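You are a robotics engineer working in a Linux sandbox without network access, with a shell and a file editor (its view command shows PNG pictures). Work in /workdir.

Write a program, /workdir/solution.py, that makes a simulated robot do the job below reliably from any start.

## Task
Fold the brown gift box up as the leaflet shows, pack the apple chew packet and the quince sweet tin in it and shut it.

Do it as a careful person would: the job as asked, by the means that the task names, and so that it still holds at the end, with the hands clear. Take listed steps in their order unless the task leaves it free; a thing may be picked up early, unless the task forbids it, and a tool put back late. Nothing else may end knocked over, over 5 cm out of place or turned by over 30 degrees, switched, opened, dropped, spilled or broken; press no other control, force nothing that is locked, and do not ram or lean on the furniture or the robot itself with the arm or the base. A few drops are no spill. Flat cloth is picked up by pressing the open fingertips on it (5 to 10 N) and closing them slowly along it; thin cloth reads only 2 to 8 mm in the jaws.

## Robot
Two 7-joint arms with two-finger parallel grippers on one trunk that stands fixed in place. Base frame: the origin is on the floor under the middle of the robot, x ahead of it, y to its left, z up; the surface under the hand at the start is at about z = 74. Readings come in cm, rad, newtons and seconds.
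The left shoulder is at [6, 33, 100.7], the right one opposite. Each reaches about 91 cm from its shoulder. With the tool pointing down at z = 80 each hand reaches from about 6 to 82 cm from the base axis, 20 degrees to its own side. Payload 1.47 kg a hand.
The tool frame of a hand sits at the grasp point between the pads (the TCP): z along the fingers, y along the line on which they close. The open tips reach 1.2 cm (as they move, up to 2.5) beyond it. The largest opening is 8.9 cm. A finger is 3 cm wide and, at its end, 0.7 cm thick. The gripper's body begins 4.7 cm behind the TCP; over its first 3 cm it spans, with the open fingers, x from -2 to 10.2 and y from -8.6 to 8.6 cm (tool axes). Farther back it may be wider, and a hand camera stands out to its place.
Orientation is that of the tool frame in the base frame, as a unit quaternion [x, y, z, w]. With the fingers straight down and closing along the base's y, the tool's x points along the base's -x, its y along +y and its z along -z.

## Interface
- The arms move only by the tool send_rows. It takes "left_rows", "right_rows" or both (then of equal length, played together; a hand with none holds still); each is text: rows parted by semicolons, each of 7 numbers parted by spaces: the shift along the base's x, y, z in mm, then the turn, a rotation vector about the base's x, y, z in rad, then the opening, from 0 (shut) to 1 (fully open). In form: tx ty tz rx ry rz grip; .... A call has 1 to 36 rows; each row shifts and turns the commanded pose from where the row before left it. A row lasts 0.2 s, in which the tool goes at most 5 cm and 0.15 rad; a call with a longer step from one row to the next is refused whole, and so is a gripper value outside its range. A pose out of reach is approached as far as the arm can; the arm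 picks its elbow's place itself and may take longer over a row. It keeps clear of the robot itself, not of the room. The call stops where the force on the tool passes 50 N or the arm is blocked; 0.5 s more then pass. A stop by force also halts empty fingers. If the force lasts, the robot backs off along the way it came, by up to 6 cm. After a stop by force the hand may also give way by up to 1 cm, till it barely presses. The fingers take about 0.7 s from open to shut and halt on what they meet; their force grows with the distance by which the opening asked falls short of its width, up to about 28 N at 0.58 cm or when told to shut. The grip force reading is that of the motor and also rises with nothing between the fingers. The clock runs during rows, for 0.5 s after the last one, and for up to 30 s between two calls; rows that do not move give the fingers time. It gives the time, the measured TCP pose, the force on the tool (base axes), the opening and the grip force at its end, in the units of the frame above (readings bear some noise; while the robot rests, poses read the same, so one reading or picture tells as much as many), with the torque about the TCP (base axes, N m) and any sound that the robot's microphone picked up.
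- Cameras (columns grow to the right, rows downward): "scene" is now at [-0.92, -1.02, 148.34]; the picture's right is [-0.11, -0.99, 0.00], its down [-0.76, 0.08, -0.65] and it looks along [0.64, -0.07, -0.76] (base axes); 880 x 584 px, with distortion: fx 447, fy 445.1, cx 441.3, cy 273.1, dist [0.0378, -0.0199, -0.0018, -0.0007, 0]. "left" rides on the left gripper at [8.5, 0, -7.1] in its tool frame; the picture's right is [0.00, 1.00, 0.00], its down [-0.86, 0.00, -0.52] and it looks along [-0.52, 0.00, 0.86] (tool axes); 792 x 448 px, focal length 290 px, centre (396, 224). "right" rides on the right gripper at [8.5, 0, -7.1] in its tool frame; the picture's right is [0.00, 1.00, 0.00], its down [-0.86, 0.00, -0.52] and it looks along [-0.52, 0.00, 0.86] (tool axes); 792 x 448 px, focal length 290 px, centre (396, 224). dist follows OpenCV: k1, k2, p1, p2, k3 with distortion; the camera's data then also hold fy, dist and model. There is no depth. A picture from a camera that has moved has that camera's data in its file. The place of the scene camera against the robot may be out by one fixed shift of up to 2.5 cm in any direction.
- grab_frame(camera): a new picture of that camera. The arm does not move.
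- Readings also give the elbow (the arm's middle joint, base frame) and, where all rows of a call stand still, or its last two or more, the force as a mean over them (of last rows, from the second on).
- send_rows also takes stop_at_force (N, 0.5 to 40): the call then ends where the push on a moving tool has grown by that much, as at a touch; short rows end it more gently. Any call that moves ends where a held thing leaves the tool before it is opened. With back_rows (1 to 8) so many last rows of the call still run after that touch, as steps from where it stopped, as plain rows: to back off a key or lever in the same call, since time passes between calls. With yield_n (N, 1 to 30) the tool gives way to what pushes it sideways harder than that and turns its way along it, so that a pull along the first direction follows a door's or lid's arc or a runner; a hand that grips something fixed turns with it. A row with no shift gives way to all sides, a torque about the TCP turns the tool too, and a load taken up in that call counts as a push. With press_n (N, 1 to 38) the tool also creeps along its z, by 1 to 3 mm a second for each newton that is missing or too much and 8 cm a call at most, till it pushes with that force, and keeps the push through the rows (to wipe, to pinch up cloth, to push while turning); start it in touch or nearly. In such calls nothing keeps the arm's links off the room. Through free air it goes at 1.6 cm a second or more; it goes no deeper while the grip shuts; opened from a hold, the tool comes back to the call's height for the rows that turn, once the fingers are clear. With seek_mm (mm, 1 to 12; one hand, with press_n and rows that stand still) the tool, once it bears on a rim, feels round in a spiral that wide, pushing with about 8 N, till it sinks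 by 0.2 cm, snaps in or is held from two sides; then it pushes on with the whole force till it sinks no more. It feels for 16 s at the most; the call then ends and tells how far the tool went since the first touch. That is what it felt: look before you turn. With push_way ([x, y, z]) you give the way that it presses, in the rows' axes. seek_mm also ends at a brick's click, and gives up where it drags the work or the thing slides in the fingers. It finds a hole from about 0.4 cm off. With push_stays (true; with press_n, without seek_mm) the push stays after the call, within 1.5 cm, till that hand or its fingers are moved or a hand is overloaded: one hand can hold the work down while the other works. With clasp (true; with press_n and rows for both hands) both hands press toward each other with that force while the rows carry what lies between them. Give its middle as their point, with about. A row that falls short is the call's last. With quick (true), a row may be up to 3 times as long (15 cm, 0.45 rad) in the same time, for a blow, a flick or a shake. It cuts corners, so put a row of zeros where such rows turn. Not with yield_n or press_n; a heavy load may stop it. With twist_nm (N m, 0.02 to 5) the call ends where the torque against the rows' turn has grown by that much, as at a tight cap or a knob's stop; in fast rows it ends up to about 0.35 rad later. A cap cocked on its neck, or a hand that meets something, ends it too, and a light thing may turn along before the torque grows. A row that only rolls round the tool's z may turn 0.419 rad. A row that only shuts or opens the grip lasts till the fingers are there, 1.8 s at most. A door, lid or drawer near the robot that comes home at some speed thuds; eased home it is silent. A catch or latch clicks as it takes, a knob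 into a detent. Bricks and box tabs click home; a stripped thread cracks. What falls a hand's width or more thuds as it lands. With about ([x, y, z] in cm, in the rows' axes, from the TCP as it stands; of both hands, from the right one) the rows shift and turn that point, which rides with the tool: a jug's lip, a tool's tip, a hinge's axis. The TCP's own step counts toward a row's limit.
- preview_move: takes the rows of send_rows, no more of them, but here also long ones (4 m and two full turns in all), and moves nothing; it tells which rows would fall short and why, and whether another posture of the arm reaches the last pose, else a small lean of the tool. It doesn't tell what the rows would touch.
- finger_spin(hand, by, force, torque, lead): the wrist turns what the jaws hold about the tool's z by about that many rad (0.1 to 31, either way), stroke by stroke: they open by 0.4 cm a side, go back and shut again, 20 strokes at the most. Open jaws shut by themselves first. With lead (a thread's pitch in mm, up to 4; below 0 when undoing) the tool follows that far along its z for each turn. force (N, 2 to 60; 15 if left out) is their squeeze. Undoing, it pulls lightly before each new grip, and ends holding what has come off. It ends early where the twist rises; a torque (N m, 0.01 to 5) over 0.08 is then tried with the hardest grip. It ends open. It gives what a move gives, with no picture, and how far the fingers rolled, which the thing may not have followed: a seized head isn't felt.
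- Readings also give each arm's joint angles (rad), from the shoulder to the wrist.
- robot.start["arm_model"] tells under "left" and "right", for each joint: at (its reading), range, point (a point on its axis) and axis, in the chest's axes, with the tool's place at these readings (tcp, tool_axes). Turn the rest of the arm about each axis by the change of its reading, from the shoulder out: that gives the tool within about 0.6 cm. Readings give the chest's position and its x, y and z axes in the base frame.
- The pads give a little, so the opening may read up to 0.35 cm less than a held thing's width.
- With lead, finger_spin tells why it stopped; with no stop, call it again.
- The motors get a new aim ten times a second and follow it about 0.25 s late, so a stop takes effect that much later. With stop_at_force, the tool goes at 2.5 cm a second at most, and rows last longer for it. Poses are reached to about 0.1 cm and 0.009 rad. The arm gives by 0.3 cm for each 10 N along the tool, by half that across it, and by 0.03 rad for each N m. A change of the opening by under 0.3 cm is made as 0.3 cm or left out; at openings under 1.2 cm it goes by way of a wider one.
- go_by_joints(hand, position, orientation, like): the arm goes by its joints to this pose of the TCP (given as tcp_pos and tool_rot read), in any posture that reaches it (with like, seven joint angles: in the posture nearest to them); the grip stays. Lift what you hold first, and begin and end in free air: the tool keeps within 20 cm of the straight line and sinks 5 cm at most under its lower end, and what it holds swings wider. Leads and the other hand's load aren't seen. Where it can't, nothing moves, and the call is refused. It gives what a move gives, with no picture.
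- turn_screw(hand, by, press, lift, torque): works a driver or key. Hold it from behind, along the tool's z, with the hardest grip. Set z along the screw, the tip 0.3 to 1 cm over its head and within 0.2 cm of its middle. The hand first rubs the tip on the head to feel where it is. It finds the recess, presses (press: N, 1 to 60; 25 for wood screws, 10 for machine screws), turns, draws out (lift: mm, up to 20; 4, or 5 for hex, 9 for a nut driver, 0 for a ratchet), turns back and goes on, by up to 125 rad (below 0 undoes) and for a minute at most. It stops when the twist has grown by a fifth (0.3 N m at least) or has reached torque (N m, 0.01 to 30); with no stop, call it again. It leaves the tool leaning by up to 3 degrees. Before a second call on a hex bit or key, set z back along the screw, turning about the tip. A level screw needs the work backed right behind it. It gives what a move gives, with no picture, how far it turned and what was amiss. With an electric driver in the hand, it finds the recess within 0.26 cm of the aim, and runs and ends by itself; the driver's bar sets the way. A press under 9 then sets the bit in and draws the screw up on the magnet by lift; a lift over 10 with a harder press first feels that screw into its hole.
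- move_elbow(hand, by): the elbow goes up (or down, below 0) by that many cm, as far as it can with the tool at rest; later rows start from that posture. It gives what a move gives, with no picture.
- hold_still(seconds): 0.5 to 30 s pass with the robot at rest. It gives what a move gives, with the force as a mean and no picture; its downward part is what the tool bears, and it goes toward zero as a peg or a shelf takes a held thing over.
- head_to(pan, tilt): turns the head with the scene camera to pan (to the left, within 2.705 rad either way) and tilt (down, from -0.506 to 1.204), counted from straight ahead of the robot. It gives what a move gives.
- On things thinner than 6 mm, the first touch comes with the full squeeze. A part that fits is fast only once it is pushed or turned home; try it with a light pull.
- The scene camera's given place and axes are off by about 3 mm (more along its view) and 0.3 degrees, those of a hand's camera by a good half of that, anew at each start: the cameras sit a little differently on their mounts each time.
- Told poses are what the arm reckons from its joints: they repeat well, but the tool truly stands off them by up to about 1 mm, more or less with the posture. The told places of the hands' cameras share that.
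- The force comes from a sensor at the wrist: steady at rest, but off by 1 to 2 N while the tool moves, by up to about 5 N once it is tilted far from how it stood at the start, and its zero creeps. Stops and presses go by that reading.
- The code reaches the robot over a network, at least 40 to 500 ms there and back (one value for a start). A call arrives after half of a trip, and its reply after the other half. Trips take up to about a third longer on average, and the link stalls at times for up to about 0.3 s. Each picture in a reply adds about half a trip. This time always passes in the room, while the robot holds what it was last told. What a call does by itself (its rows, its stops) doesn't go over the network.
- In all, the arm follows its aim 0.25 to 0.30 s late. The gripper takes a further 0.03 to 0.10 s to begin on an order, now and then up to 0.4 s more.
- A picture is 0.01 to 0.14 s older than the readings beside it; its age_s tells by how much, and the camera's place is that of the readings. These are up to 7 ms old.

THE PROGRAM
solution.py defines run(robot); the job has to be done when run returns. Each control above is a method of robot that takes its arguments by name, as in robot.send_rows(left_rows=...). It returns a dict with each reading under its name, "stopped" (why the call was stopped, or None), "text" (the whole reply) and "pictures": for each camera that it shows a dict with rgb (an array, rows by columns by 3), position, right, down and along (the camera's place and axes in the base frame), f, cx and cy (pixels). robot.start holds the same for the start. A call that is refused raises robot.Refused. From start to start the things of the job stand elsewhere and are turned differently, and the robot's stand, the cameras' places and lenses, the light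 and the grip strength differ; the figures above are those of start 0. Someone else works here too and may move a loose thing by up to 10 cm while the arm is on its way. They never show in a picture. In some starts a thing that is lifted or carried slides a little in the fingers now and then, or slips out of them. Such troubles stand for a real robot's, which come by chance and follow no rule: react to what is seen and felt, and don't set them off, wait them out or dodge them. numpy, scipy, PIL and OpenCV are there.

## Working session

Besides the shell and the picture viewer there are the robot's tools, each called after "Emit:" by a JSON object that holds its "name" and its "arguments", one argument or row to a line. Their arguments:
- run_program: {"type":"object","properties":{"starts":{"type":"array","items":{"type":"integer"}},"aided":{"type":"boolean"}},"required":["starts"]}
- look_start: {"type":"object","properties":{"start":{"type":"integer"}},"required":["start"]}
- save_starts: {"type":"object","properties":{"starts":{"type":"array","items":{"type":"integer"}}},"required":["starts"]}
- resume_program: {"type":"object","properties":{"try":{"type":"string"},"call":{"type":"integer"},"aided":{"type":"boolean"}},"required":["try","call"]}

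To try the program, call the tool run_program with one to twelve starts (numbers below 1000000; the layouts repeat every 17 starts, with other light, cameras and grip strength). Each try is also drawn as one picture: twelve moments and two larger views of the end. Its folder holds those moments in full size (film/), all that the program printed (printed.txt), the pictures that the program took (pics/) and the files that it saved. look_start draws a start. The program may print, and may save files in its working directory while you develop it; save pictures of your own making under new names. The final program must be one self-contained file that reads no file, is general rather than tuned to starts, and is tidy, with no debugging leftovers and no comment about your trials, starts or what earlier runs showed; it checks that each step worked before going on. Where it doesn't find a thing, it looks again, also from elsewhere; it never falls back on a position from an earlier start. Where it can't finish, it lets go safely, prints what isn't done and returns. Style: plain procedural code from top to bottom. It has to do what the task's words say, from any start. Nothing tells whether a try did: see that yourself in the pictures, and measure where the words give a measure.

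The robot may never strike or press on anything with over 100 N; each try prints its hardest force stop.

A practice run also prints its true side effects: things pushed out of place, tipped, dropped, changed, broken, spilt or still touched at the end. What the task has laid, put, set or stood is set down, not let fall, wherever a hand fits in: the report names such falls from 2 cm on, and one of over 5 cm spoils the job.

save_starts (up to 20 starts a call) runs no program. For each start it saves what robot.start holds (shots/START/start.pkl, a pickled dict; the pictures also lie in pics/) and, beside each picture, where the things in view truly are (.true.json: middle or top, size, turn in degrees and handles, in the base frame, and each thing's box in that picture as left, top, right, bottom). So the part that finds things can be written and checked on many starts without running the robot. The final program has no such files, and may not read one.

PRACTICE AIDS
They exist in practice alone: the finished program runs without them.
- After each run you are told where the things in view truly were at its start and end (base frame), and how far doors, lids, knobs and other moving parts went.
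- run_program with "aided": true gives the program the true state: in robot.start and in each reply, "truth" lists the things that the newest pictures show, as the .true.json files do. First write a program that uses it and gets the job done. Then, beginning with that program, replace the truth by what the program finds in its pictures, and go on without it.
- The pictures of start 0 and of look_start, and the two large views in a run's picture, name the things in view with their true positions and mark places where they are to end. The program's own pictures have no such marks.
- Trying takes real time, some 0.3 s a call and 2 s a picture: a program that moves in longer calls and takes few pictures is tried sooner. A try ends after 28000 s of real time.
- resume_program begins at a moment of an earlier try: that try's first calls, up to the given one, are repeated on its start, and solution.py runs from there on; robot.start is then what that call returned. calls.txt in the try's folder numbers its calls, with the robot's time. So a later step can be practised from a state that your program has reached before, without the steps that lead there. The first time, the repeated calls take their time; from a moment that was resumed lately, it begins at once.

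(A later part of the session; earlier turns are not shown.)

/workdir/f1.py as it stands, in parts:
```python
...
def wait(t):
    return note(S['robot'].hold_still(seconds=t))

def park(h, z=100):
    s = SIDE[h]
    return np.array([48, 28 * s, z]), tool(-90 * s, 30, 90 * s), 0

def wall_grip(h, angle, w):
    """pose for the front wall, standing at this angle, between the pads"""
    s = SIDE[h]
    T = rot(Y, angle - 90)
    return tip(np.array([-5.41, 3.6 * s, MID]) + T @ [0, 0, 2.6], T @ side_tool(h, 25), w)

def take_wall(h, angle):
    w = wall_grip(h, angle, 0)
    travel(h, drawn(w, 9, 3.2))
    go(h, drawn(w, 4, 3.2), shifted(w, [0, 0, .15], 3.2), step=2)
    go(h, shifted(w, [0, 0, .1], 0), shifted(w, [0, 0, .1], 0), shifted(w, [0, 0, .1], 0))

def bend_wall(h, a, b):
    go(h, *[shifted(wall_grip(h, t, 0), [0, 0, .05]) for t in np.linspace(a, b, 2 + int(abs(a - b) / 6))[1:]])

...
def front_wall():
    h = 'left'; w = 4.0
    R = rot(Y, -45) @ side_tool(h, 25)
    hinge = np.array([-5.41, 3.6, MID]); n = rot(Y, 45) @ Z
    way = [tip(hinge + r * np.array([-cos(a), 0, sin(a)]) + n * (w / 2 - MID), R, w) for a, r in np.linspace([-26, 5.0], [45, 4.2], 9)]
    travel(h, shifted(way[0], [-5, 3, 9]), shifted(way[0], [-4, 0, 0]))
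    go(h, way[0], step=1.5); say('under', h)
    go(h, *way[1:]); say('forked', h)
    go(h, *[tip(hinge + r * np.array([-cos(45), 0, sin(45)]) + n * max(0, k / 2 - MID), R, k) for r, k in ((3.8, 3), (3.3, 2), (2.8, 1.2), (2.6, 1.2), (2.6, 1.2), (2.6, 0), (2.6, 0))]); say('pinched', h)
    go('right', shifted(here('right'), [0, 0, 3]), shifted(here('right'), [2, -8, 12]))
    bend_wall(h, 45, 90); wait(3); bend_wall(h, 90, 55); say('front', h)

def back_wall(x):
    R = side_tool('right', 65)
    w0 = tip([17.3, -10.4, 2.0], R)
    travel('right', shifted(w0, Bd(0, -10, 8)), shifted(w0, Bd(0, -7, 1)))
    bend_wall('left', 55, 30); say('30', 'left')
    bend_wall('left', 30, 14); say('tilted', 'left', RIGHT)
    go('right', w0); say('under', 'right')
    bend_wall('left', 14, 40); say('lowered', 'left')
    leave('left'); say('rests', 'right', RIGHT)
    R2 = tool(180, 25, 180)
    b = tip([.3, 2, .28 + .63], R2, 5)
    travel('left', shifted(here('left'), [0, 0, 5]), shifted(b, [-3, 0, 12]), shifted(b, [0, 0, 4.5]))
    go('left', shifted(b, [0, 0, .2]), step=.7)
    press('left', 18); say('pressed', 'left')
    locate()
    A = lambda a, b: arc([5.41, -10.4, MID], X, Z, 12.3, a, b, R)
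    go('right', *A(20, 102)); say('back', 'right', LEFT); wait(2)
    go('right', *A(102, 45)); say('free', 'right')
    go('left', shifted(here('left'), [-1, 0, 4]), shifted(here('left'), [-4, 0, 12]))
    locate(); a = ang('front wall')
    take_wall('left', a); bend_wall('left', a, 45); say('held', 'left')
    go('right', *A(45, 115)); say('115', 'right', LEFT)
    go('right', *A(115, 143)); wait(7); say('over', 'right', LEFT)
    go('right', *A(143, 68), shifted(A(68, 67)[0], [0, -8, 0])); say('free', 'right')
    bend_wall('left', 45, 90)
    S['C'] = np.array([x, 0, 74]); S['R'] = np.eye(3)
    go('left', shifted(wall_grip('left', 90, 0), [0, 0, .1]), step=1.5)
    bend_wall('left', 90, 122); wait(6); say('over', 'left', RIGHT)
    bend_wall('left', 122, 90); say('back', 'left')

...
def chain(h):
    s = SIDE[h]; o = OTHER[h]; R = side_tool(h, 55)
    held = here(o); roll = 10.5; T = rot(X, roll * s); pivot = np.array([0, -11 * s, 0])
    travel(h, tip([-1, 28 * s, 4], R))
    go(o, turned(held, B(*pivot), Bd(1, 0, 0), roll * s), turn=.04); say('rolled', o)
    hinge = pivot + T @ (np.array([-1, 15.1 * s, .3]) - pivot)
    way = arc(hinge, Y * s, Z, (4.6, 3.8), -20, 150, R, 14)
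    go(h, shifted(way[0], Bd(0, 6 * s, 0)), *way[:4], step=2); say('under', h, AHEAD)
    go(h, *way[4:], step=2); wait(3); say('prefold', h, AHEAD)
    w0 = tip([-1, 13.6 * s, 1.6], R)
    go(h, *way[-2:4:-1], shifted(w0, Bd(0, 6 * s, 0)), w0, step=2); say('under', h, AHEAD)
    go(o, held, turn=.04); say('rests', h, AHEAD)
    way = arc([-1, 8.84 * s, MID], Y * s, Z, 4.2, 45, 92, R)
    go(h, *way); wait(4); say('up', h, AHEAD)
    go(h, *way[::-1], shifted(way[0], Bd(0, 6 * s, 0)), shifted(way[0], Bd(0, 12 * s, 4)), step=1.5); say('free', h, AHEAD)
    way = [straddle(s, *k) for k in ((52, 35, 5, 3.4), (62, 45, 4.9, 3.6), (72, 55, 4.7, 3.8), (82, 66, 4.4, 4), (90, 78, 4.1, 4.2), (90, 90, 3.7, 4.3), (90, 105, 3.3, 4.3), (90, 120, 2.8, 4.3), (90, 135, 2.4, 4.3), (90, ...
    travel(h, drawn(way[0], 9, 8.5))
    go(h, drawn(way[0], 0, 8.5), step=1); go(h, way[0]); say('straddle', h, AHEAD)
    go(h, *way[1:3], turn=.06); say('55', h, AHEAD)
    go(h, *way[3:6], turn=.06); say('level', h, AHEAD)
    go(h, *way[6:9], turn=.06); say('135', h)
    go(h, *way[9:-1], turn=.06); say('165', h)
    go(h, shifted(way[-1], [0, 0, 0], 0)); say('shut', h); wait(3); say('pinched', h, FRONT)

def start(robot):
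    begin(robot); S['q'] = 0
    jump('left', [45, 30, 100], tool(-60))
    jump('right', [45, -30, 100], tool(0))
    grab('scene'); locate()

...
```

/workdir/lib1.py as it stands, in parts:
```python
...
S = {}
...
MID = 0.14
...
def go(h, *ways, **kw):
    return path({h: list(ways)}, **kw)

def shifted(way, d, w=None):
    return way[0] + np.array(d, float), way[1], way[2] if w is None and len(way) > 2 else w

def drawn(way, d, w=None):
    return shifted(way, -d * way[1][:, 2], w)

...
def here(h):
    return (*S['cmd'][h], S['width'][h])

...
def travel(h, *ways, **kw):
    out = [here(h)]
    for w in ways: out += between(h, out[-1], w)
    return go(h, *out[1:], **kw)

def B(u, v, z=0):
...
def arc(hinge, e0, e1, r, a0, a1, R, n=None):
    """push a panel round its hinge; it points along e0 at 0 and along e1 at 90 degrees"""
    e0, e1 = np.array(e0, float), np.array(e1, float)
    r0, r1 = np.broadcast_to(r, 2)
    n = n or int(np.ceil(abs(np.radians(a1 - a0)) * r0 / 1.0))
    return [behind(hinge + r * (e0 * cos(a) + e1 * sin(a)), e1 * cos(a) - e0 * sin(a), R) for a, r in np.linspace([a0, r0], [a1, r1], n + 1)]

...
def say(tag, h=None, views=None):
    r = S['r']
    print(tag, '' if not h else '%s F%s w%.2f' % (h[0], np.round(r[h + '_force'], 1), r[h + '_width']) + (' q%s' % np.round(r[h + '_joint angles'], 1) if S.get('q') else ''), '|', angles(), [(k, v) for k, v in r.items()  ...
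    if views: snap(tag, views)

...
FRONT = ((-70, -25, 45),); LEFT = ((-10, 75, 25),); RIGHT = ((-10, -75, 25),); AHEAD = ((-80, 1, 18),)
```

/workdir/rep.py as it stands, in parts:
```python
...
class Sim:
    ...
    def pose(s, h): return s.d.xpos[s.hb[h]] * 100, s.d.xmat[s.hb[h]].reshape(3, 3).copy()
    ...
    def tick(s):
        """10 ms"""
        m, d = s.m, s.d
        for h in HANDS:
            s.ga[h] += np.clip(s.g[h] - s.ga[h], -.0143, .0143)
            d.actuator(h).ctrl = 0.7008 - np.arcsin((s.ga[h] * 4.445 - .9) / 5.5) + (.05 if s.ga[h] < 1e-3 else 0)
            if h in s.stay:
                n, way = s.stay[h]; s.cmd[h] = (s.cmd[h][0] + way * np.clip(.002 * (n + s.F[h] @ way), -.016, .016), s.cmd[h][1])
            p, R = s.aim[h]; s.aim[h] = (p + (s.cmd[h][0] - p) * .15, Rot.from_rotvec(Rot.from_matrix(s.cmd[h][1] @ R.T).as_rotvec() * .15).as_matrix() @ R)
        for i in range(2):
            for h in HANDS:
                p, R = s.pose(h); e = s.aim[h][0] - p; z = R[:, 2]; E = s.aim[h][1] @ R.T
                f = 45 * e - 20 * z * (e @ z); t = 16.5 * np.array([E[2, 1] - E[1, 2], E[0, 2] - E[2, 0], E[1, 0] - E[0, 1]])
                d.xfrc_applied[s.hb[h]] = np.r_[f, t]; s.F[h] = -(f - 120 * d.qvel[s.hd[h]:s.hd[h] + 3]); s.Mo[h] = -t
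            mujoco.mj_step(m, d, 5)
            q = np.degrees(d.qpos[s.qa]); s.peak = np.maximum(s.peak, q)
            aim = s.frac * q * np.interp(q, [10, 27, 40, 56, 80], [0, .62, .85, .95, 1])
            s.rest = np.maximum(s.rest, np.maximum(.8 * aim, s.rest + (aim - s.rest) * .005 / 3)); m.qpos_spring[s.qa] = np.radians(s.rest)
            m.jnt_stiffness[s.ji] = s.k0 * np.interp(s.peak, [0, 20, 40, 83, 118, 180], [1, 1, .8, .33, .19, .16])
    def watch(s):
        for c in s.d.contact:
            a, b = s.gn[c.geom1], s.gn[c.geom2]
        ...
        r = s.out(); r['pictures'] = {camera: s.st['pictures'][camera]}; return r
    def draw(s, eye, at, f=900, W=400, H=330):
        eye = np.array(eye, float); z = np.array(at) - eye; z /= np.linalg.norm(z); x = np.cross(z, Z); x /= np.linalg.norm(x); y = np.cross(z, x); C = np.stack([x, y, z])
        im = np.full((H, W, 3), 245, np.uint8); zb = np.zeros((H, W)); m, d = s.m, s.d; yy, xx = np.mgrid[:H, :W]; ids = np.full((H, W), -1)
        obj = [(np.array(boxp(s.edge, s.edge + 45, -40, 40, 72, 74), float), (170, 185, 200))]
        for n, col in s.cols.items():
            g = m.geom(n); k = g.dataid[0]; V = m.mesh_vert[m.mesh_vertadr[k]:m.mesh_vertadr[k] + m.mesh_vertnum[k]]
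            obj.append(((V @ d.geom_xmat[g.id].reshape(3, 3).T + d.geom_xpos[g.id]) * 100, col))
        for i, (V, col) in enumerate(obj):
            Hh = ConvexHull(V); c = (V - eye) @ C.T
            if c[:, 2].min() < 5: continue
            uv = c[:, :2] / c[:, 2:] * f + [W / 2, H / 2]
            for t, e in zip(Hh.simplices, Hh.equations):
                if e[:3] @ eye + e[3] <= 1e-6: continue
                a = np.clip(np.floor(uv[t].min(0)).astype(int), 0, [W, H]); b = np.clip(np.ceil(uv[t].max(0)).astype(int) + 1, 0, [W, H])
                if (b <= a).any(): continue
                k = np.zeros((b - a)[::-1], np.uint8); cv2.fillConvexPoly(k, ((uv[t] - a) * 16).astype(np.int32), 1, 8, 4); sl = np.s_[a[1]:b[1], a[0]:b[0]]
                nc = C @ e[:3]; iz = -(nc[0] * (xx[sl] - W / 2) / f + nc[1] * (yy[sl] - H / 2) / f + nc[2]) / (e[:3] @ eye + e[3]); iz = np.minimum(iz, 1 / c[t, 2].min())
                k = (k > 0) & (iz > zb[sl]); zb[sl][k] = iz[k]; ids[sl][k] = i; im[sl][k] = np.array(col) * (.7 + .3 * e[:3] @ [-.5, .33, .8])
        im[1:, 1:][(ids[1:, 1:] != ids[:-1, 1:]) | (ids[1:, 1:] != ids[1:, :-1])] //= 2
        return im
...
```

View /workdir/tmp/rep.png

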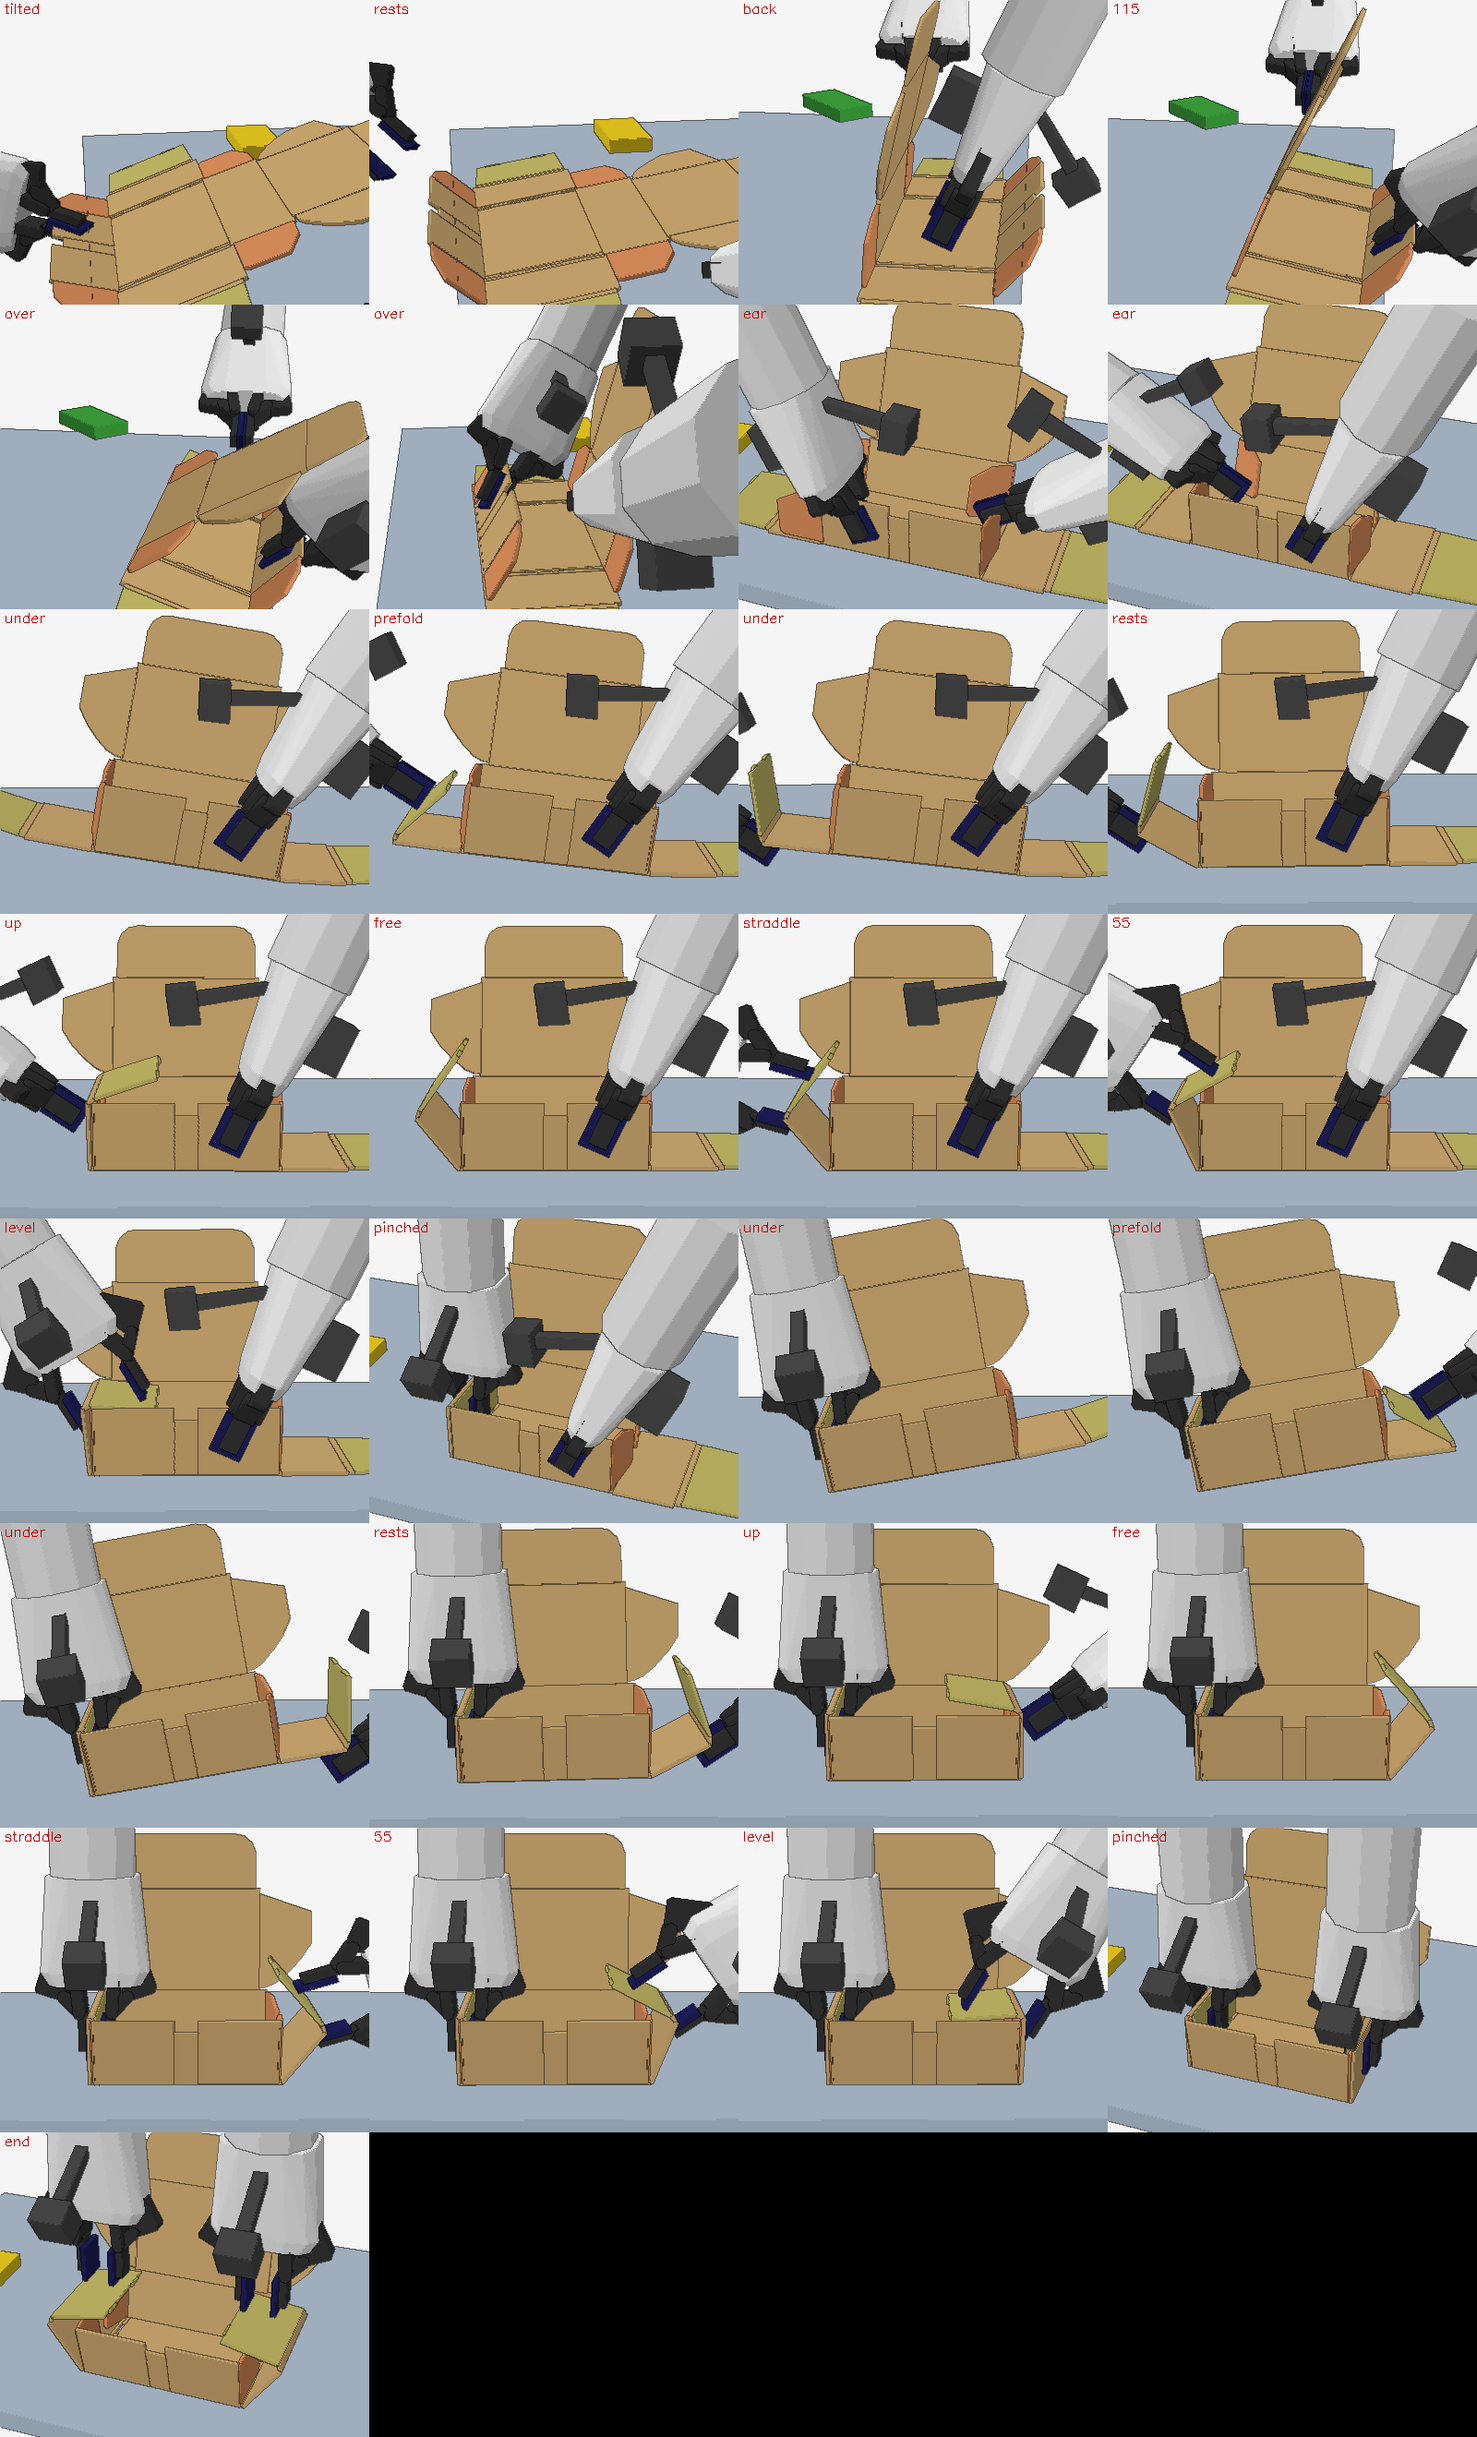

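```bash
cd /workdir && python - <<'E'
s=open('rep.py').read()
s=s.replace("    def draw(s, eye","""    def contacts(s):
        out = {}
        for i, c in enumerate(s.d.contact):
            a, b = s.gn[c.geom1], s.gn[c.geom2]
            if (':' in a or ':' in b) and not (':' in a and ':' in b):
                f = np.zeros(6); mujoco.mj_contactForce(s.m, s.d, i, f); k = a.split('#')[0] + '>' + b.split('#')[0]; out[k] = out.get(k, 0) + f[0]
        return ' '.join('%s:%.1f' % kv for kv in out.items() if kv[1] > .3)
    def draw(s, eye""")
open('rep.py','w').write(s)
E
cat > t1.py <<'E'
def run(robot):
    start(robot)
    take_wall('right', 78); bend_wall('right', 78, 90)
    o = say
    def s2(*a): o(*a); print('     ', robot.contacts(), pose('left')[0] - S['cmd']['left'][0])
    globals()['say'] = s2
    travel('left', park('left', 92))
    chain('left')
E
cat lib1.py f1.py t1.py > solution.py && python rep.py 8 "box=(54,0,0),init={'front wall':(78,130),'back wall':(76,130),**{a+b:(85,143) for a in ('left ','right ') for b in ('front ear','back ear')}}" 2>&1 | cut -c1-230
```

```text
  [rep] call 6 HITS right1:knuckle>front wall
  [rep] call 7 HITS right1:knuckle>front wall
rolled r F[-0. -0.  0.] w-0.17 | box [59.64, 0.53, 79.35] 3.1 t73 FW=80 BW=73 Lfe=81 Lbe=81 Rfe=81 Rbe=81 
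       [0. 0. 0.]
  [rep] call 12 HITS left-1:bracket>left inner wall left-1:link>left inner wall
under l F[-0.  0. -0.] w-0.17 | box [59.7, 0.47, 79.36] 3.2 t74 FW=80 BW=73 Lfe=82 Lbe=82 Rfe=82 Rbe=82 
       [ 0.  0. -0.]
  [rep] call 13 HITS left-1:link>left inner wall left-1:bracket>left inner wall right1:knuckle>base
prefold l F[-0.8  0.3  2.1] w-0.18 | box [59.8, -1.19, 79.05] -2.4 t64 FW=79 BW=69 Lfe=82 Lbe=82 Ltop=-2 Rfe=82 Rbe=82 
      left inner wall>left-1:bracket:2.2 [-0.02  0.03  0.06]
  [rep] call 15 HITS right1:knuckle>base left-1:bracket>left inner wall left-1:knuckle>left inner wall
under l F[-0.   0.2  0.1] w-0.17 | box [60.9, -3.32, 79.35] -0.4 t73 FW=78 BW=73 Lfe=83 Lbe=82 Rfe=83 Rbe=82 
       [0.   0.01 0.  ]
  [rep] call 16 HITS left-1:knuckle>left inner wall
rests l F[0.  0.2 0. ] w-0.17 | box [60.92, -3.33, 79.36] -0.4 t73 FW=78 BW=73 Lfe=83 Lbe=83 Rfe=83 Rbe=83 
       [0.   0.01 0.  ]
  [rep] call 17 HITS left-1:knuckle>left inner wall
up l F[-0.   0.1 -0.2] w-0.17 | box [61.37, -7.39, 79.75] 9.5 t77 FW=78 BW=76 Lfe=83 Lbe=83 Ltop=2 Rfe=83 Rbe=83 
       [ 0.    0.   -0.01]
  [rep] call 19 HITS left-1:knuckle>left inner wall
free l F[-0.  0.  0.] w-0.17 | box [61.3, -7.32, 79.42] 4.4 t76 FW=78 BW=76 Lfe=83 Lbe=83 Rfe=83 Rbe=83 
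       [ 0. -0. -0.]
  [rep] call 20 HITS left>j7
straddle l F[ 0. -0. -0.] w4.70 | box [61.3, -7.32, 79.42] 4.4 t76 FW=78 BW=76 Lfe=84 Lbe=84 Rfe=84 Rbe=84 
       [ 0. -0.  0.]
55 l F[ 0. -0.  0.] w5.25 | box [61.3, -7.32, 79.42] 4.4 t76 FW=78 BW=76 Lfe=84 Lbe=84 Rfe=84 Rbe=84 
       [0. 0. 0.]
level l F[ 0. -0. -0.] w5.80 | box [61.3, -7.32, 79.42] 4.4 t76 FW=78 BW=76 Lfe=84 Lbe=84 Rfe=84 Rbe=84 
       [ 0.  0. -0.]
  [rep] call 25 HITS left>j7
135 l F[ 0.  0. -0.] w4.05 | box [61.3, -7.32, 79.42] 4.4 t76 FW=78 BW=76 Lfe=84 Lbe=84 Rfe=84 Rbe=84 
       [ 0.  0. -0.]
  [rep] call 26 HITS left>j7
165 l F[ 0.  0. -0.] w2.08 | box [61.3, -7.32, 79.42] 4.4 t76 FW=78 BW=76 Lfe=84 Lbe=84 Rfe=84 Rbe=84 
       [ 0. -0.  0.]
shut l F[ 0.  0. -0.] w-0.17 | box [61.3, -7.32, 79.42] 4.4 t76 FW=78 BW=76 Lfe=84 Lbe=84 Rfe=84 Rbe=84 
       [ 0.  0. -0.]
pinched l F[-0. -0.  0.] w-0.17 | box [61.3, -7.32, 79.42] 4.4 t76 FW=78 BW=76 Lfe=84 Lbe=84 Rfe=84 Rbe=84 
       [ 0.  0. -0.]
sim 51 s in 8 s
```

```bash
cd /workdir && cat > t1.py <<'E'
def run(robot):
    say0 = say
    def s2(*a): say0(*a); print('     ', robot.contacts(), pose('left')[0] - S['cmd']['left'][0])
    globals()['say'] = s2
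    start(robot); say('start', None, FRONT); wait(2); say('start', None, FRONT)
    travel('right', park('right', 92))
    take_wall('right', 78); bend_wall('right', 78, 90)
    travel('left', park('left', 92))
    chain('left')
E
cat lib1.py f1.py t1.py > solution.py && python rep.py 8 "box=(54,0,0),init={'front wall':(78,130),'back wall':(76,130),**{a+b:(85,143) for a in ('left ','right ') for b in ('front ear','back ear')}}" 2>&1 | cut -c1-230 | head -24
```

```text
start  | box [57.23, -0.0, 79.2] 0.0 t68 FW=72 BW=68 Lfe=79 Lbe=79 Rfe=79 Rbe=79 
       [0. 0. 0.]
start  | box [57.75, 0.0, 79.3] 0.0 t71 FW=74 BW=71 Lfe=80 Lbe=80 Rfe=80 Rbe=80 
       [0. 0. 0.]
  [rep] call 8 HITS right1:knuckle>front wall
  [rep] call 9 HITS right1:knuckle>front wall
rolled r F[ 0. -0.  0.] w-0.17 | box [59.55, 0.51, 79.35] 2.7 t73 FW=77 BW=73 Lfe=82 Lbe=82 Rfe=82 Rbe=82 
       [0. 0. 0.]
  [rep] call 14 HITS left-1:bracket>left inner wall left-1:link>left inner wall
under l F[-0.  0. -0.] w-0.17 | box [59.59, 0.49, 79.36] 2.8 t74 FW=78 BW=74 Lfe=82 Lbe=82 Rfe=82 Rbe=82 
       [ 0.  0. -0.]
  [rep] call 15 HITS left-1:link>left inner wall left-1:bracket>left inner wall right1:knuckle>base
prefold l F[-1.   0.3  2.5] w-0.18 | box [59.78, -1.19, 79.06] -2.4 t64 FW=78 BW=69 Lfe=83 Lbe=82 Ltop=-3 Rfe=83 Rbe=82 
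      left inner wall>left-1:bracket:2.6 [-0.02  0.03  0.07]
  [rep] call 17 HITS right1:knuckle>base left-1:bracket>left inner wall left-1:knuckle>left inner wall
under l F[-0.   0.2  0.1] w-0.17 | box [60.88, -3.33, 79.35] -0.4 t73 FW=78 BW=73 Lfe=83 Lbe=83 Rfe=83 Rbe=83 
       [0.   0.01 0.  ]
  [rep] call 18 HITS left-1:knuckle>left inner wall
rests l F[0.  0.2 0. ] w-0.17 | box [60.9, -3.33, 79.36] -0.4 t73 FW=78 BW=73 Lfe=83 Lbe=83 Rfe=83 Rbe=83 
       [0.   0.01 0.  ]
  [rep] call 19 HITS left-1:knuckle>left inner wall
up l F[-0.   0.1 -0.2] w-0.17 | box [61.35, -7.39, 79.75] 9.4 t77 FW=78 BW=76 Lfe=83 Lbe=83 Ltop=2 Rfe=83 Rbe=83 
       [ 0.    0.   -0.01]
  [rep] call 21 HITS left-1:knuckle>left inner wall
```

```bash
cd /workdir && python - <<'E'
s=open('rep.py').read()
s=s.replace("            mujoco.mj_step(m, d, 5)\n","")
s=s.replace("[1, 1, .8, .33, .19, .16])\n","[1, 1, .8, .33, .19, .16])\n            mujoco.mj_step(m, d, 5)\n")
open('rep.py','w').write(s)
E
python rep.py 8 "box=(54,0,0),init={'front wall':(78,130),'back wall':(76,130),**{a+b:(85,143) for a in ('left ','right ') for b in ('front ear','back ear')}}" 2>&1 | cut -c1-230 | head -34
```

```text
start  | box [54.0, 0.0, 74.14] 0.0 t0 FW=78 BW=76 Lfe=85 Lbe=85 Rfe=85 Rbe=85 
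       [0. 0. 0.]
start  | box [54.0, 0.0, 74.14] 0.0 t0 FW=78 BW=76 Lfe=85 Lbe=85 Rfe=85 Rbe=85 
       [0. 0. 0.]
rolled r F[0.  0.2 0.3] w0.27 | box [54.01, -0.26, 76.04] 0.0 t10 FW=90 BW=75 Lfe=85 Lbe=85 Rfe=85 Rbe=85 Rout=6 Rtop=3 
      front wall>right1:pad:22.5 front wall>right-1:pad:22.6 [0. 0. 0.]
under l F[ 0.1  0.2 -0.2] w-0.17 | box [54.01, -0.29, 76.0] 0.0 t9 FW=90 BW=75 Lfe=85 Lbe=85 Lout=3 Ltop=7 Lin=6 Rfe=85 Rbe=85 Rout=6 Rtop=3 
      front wall>right1:pad:26.7 front wall>right-1:pad:26.7 [ 0.  0. -0.]
prefold l F[0.3 0.6 0.4] w-0.17 | box [54.0, -0.47, 75.56] 0.2 t7 FW=88 BW=76 Lfe=85 Lbe=85 Ltop=100 Lin=19 Rfe=85 Rbe=85 Rout=5 
      front wall>right1:pad:24.6 front wall>right-1:pad:24.9 [0.   0.03 0.01]
under l F[ 0.2  0.9 -0.7] w-0.17 | box [54.01, -0.56, 75.65] 0.0 t6 FW=89 BW=75 Lfe=85 Lbe=85 Lout=6 Ltop=57 Lin=9 Rfe=85 Rbe=85 Rout=2 Rtop=2 
      front wall>right1:pad:24.2 front wall>right-1:pad:23.7 left outer wall>left-1:pad:1.4 [ 0.    0.03 -0.02]
rests l F[ 0.1  1.8 -1.8] w-0.17 | box [54.01, -0.14, 74.23] -0.1 t1 FW=90 BW=75 Lfe=87 Lbe=85 Lout=35 Ltop=58 Lin=9 Rfe=85 Rbe=85 
      front wall>right1:pad:28.7 front wall>right-1:pad:29.9 left outer wall>left1:pad:2.6 [ 0.    0.05 -0.04]
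up l F[ 0.1  1.9 -0.3] w-0.17 | box [54.03, -0.14, 74.21] -0.2 t0 FW=90 BW=76 Lfe=89 Lbe=92 Lout=89 Ltop=57 Lin=9 Rfe=85 Rbe=85 
      front wall>right1:pad:26.2 front wall>right-1:pad:25.6 left outer wall>left1:pad:1.6 left outer wall>left-1:pad:0.8 [0.   0.06 0.01]
free l F[-0.  0.  0.] w-0.17 | box [54.01, -0.1, 74.15] 0.0 t0 FW=90 BW=76 Lfe=89 Lbe=89 Lout=52 Ltop=58 Lin=9 Rfe=85 Rbe=85 
      front wall>right1:pad:27.0 front wall>right-1:pad:27.1 [ 0. -0. -0.]
  [rep] call 22 HITS left>j7
straddle l F[ 0. -0. -0.] w4.70 | box [54.01, -0.12, 74.15] 0.0 t0 FW=90 BW=76 Lfe=88 Lbe=88 Lout=52 Ltop=60 Lin=10 Rfe=85 Rbe=85 
      front wall>right1:pad:24.1 front wall>right-1:pad:24.4 [ 0. -0.  0.]
55 l F[-0.1  1.  -0.3] w5.27 | box [54.01, -0.16, 74.15] -0.1 t0 FW=90 BW=76 Lfe=88 Lbe=88 Lout=70 Ltop=62 Lin=10 Rfe=85 Rbe=85 
      front wall>right1:pad:26.9 front wall>right-1:pad:27.2 left outer wall>left1:pad:1.2 [0.   0.03 0.  ]
level l F[0.3 2.3 0.5] w5.83 | box [54.02, -0.21, 74.15] -0.2 t0 FW=90 BW=76 Lfe=89 Lbe=89 Lout=85 Ltop=75 Lin=17 Rfe=85 Rbe=85 
      front wall>right1:pad:24.5 front wall>right-1:pad:23.9 left outer wall>left1:pad:2.2 left inner wall>left-1:pad:0.4 [0.   0.07 0.05]
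  [rep] call 27 HITS left>j7
135 l F[ 0.  -0.5  1. ] w4.06 | box [53.99, -0.12, 74.15] 0.1 t0 FW=90 BW=76 Lfe=89 Lbe=88 Lout=88 Ltop=64 Lin=73 Rfe=85 Rbe=85 
      front wall>right1:pad:26.5 front wall>right-1:pad:26.8 left inner wall>left-1:pad:1.0 [ 0.   -0.01  0.04]
  [rep] call 28 HITS left>j7
165 l F[-0.3 -2.3  2.1] w2.11 | box [53.99, -0.09, 74.15] 0.2 t0 FW=90 BW=77 Lfe=89 Lbe=89 Lout=89 Ltop=56 Lin=109 Rfe=85 Rbe=85 
      front wall>right1:pad:26.6 front wall>right-1:pad:26.6 left inner wall>left-1:pad:2.8 [-0.01 -0.05  0.08]
shut l F[-0.2 -2.2  2.6] w0.92 | box [54.0, -0.07, 74.14] 0.1 t0 FW=90 BW=78 Lfe=89 Lbe=90 Lout=90 Ltop=57 Lin=122 Rfe=85 Rbe=85 
      front wall>right1:pad:26.9 front wall>right-1:pad:27.1 left outer wall>left1:pad:25.8 left inner wall>left-1:pad:27.5 [-0.01 -0.05  0.11]
pinched l F[-0.1 -1.8  1.1] w0.86 | box [53.99, -0.08, 74.15] 0.1 t0 FW=90 BW=80 Lfe=89 Lbe=90 Lout=90 Ltop=60 Lin=120 Rfe=85 Rbe=85 
```

```bash
cd /workdir && python - <<'E'
s=open('lib1.py').read()
s=s.replace("""    return go(h, *out[1:], **kw)
""","""    r = go(h, *out[1:], **kw)
    d = pose(h)[0] - S['cmd'][h][0]; t = np.degrees(Rot.from_matrix(pose(h)[1] @ S['cmd'][h][1].T).magnitude())
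    if np.linalg.norm(d) > .15 or t > .7: print('   off', h, d, '%.1f' % t)
    S['cmd'][h] = pose(h)
    return r
""")
open('lib1.py','w').write(s)
s=open('f1.py').read()
s=s.replace("bend_wall(h, 45, 90); wait(3); bend_wall(h, 90, 55); say('front', h)","bend_wall(h, 45, 62); wait(3); bend_wall(h, 62, 35); say('front', h)")
s=s.replace("""    bend_wall('left', 55, 30); say('30', 'left')
    bend_wall('left', 30, 14); say('tilted', 'left', RIGHT)
    go('right', w0); say('under', 'right')
    bend_wall('left', 14, 40); say('lowered', 'left')
""","""    bend_wall('left', 35, 20); say('20', 'left')
    bend_wall('left', 20, 10); say('10', 'left')
    go('left', shifted(here('left'), [0, 0, 2.5]), step=1); say('tilted', 'left', RIGHT)
    go('right', w0); say('under', 'right')
    go('left', shifted(wall_grip('left', 22, 0), [0, 0, .1]), step=1); say('lowered', 'left')
""")
s=s.replace("""bend_wall('left', a, 45); say('held', 'left')
    go('right', *A(45, 115)); say('115', 'right', LEFT)
    go('right', *A(115, 143)); wait(7); say('over', 'right', LEFT)
    go('right', *A(143, 68), shifted(A(68, 67)[0], [0, -8, 0])); say('free', 'right')
    bend_wall('left', 45, 90)
""","""bend_wall('left', a, 46); say('held', 'left')
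    way = arc([5.41, -9.6, MID], X, Z, (12, 9.5), 45, 141, R, 16)
    go('right', *way[:12]); say('111', 'right', LEFT)
    go('right', *way[12:]); wait(7); say('over', 'right', LEFT)
    go('right', *way[:3:-1], shifted(way[4], [0, -8, 0])); say('free', 'right')
    bend_wall('left', 46, 90)
""")
s=s.replace("((52, 35, 5, 3.4), (62, 45, 4.9, 3.6),","((56, 40, 5.3, 3.4), (64, 47, 5, 3.6),")
s=s.replace("travel(h, drawn(way[0], 9, 8.5))\n    go(h, drawn(way[0], 0, 8.5), step=1); go(h, way[0])","travel(h, drawn(way[0], 9, 6.5))\n    go(h, drawn(way[0], 0, 6.5), step=1); go(h, way[0])")
open('f1.py','w').write(s)
E
cat lib1.py f1.py > solution.py && python rep.py 8 2>&1 | cut -c1-200 | head -48
```

```text
pressed r F[-1.2  0.   9. ] w7.52 | box [55.8, -1.7, 74.14] 0.0 t0 
dragged r F[ 3.7 -0.7  9. ] w7.54 | box [48.57, -0.16, 74.14] -0.5 t0 
dragged r F[ 3.7 -0.7  9. ] w7.55 | box [47.7, -0.01, 74.14] -0.3 t0 
dragged r F[ 2.4 -0.6 15. ] w7.56 | box [47.7, -0.01, 74.14] -0.3 t0 
under l F[-1.3  0.1  2.3] w4.02 | box [47.7, -0.01, 74.14] -0.3 t0 
forked l F[-4.2 -0.1 -1.4] w4.05 | box [47.71, -0.0, 74.15] -0.4 t0 FW=44 
pinched l F[1.7 0.4 5. ] w0.26 | box [47.88, 0.02, 74.14] -0.9 t0 FW=44 
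front l F[0.4 0.1 2. ] w0.27 | box [47.82, 0.06, 74.15] -0.4 t0 FW=35 
   off right [-0.11  0.01 -0.61] 0.4
20 l F[0.4 0.3 1.8] w0.27 | box [47.82, 0.05, 74.55] -0.5 t4 FW=24 
  [rep] call 20 HITS left>reach
10 l F[0.  0.1 5.1] w0.27 | box [47.66, 0.06, 75.55] -0.5 t14 FW=24 
  [rep] call 21 HITS left>reach
tilted l F[ 0.   0.  -0.5] w0.27 | box [47.69, 0.06, 77.85] -0.4 t13 FW=24 
under r F[ 0.  0. -0.] w-0.17 | box [47.69, 0.07, 77.85] -0.4 t13 FW=24 
  [rep] call 23 HITS left>reach
lowered l F[0.  0.4 0.7] w0.27 | box [47.74, 0.12, 75.24] -0.1 t11 FW=33 
  [rep] call 25 HITS left>reach
rests r F[ 0.1 -0.1 -0.2] w-0.17 | box [47.74, 0.13, 75.26] -0.1 t11 FW=33 
  [rep] call 26 HITS left>reach left>j7
pressed l F[ 4.6  0.8 18. ] w5.03 | box [47.82, 0.17, 74.15] 0.2 t0 FW=32 BW=14 lid=6 Rwing=13 
back r F[ 1.5 -0.3 -0.2] w-0.18 | box [47.78, 0.16, 74.15] 0.1 t0 FW=32 BW=94 lid=9 Rwing=11 
free r F[ 0.  0. -0.] w-0.17 | box [47.78, 0.16, 74.14] 0.1 t0 FW=32 BW=50 Rwing=4 
  [rep] call 33 HITS left>j7
   off left [ 0.01 -0.02 -0.67] 0.1
held l F[-0.1  0.2  0.7] w0.27 | box [47.81, 0.18, 74.16] 0.1 t0 FW=46 BW=48 Rwing=3 
  [rep] call 37 HITS right-1:bracket>right lid wing right-1:link>right lid wing
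111 r F[ 1.3 -0.2  0.7] w-0.18 | box [47.73, 0.1, 74.15] -0.4 t0 FW=46 BW=105 lid=6 Rwing=9 
over r F[ 2.1 -1.   3.1] w-0.18 | box [47.68, 0.1, 74.14] -0.8 t0 FW=46 BW=130 lid=11 Lbe=-4 Rbe=-4 Rwing=17 
  [rep] call 40 HITS right-1:bracket>right lid wing
free r F[ 0. -0.  0.] w-0.17 | box [47.8, 0.22, 74.16] 0.1 t0 FW=46 BW=75 Rwing=4 
  [rep] call 43 HITS left>reach
over l F[-0.2  0.3  1. ] w0.27 | box [54.0, 0.09, 74.17] -0.1 t0 FW=122 BW=75 Rwing=3 
  [rep] call 45 HITS left>reach
back l F[0.  0.1 0.2] w0.27 | box [54.0, 0.08, 74.17] -0.1 t0 FW=90 BW=74 Rwing=3 
ear 27 r F[-1.6 -0.   0.1] w-0.18 | box [54.08, 0.15, 74.17] 0.5 t0 FW=90 BW=75 Rfe=23 Rwing=3 
ear r F[ 0.9 -0.8 -0.1] w-0.18 | box [53.97, 0.13, 74.17] -0.2 t0 FW=90 BW=74 Rfe=140 Rwing=3 
free r F[ 0. -0.  0.] w-0.17 | box [53.99, 0.13, 74.17] -0.1 t0 FW=90 BW=74 Rfe=85 Rwing=3 
ear 27 r F[ 1.1 -0.5 -0.1] w-0.18 | box [53.94, 0.12, 74.17] -0.4 t0 FW=90 BW=89 Rfe=85 Rbe=17 Rwing=3 
ear r F[-0.7 -0.7  0.4] w-0.18 | box [54.04, 0.22, 74.17] 0.2 t0 FW=90 BW=68 Rfe=84 Rbe=135 Rwing=3 
free r F[ 0. -0.  0.] w-0.17 | box [54.0, 0.18, 74.17] -0.1 t0 FW=90 BW=74 Rfe=83 Rbe=83 Rwing=3 
let go  | box [54.11, 0.17, 74.15] -0.3 t0 FW=74 BW=74 Rfe=83 Rbe=82 Rwing=3 
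ear 27 l F[-1.4  0.4  0. ] w-0.18 | box [54.2, 0.08, 74.15] -0.8 t0 FW=90 BW=75 Lfe=23 Rfe=82 Rbe=81 Rwing=3 
ear l F[1.1 0.4 0. ] w-0.18 | box [54.08, 0.14, 74.15] -0.1 t0 FW=90 BW=75 Lfe=141 Rfe=82 Rbe=80 Rwing=3 
free l F[0. 0. 0.] w-0.17 | box [54.12, 0.12, 74.15] -0.3 t0 FW=90 BW=75 Lfe=86 Rfe=82 Rbe=80 Rwing=3 
  [rep] call 69 HITS left>reach
  [rep] call 70 HITS left>reach
ear 27 l F[ 1.3  0.5 -0.4] w-0.18 | box [54.05, 0.14, 74.15] 0.1 t0 FW=90 BW=87 Lfe=85 Lbe=18 Rfe=81 Rbe=80 Rwing=3 
```

```bash
cd /workdir && sed -i "s/S\['q'\] = 0/S['q'] = 1/" f1.py && cat lib1.py f1.py > solution.py
```

```text
(no output)
```

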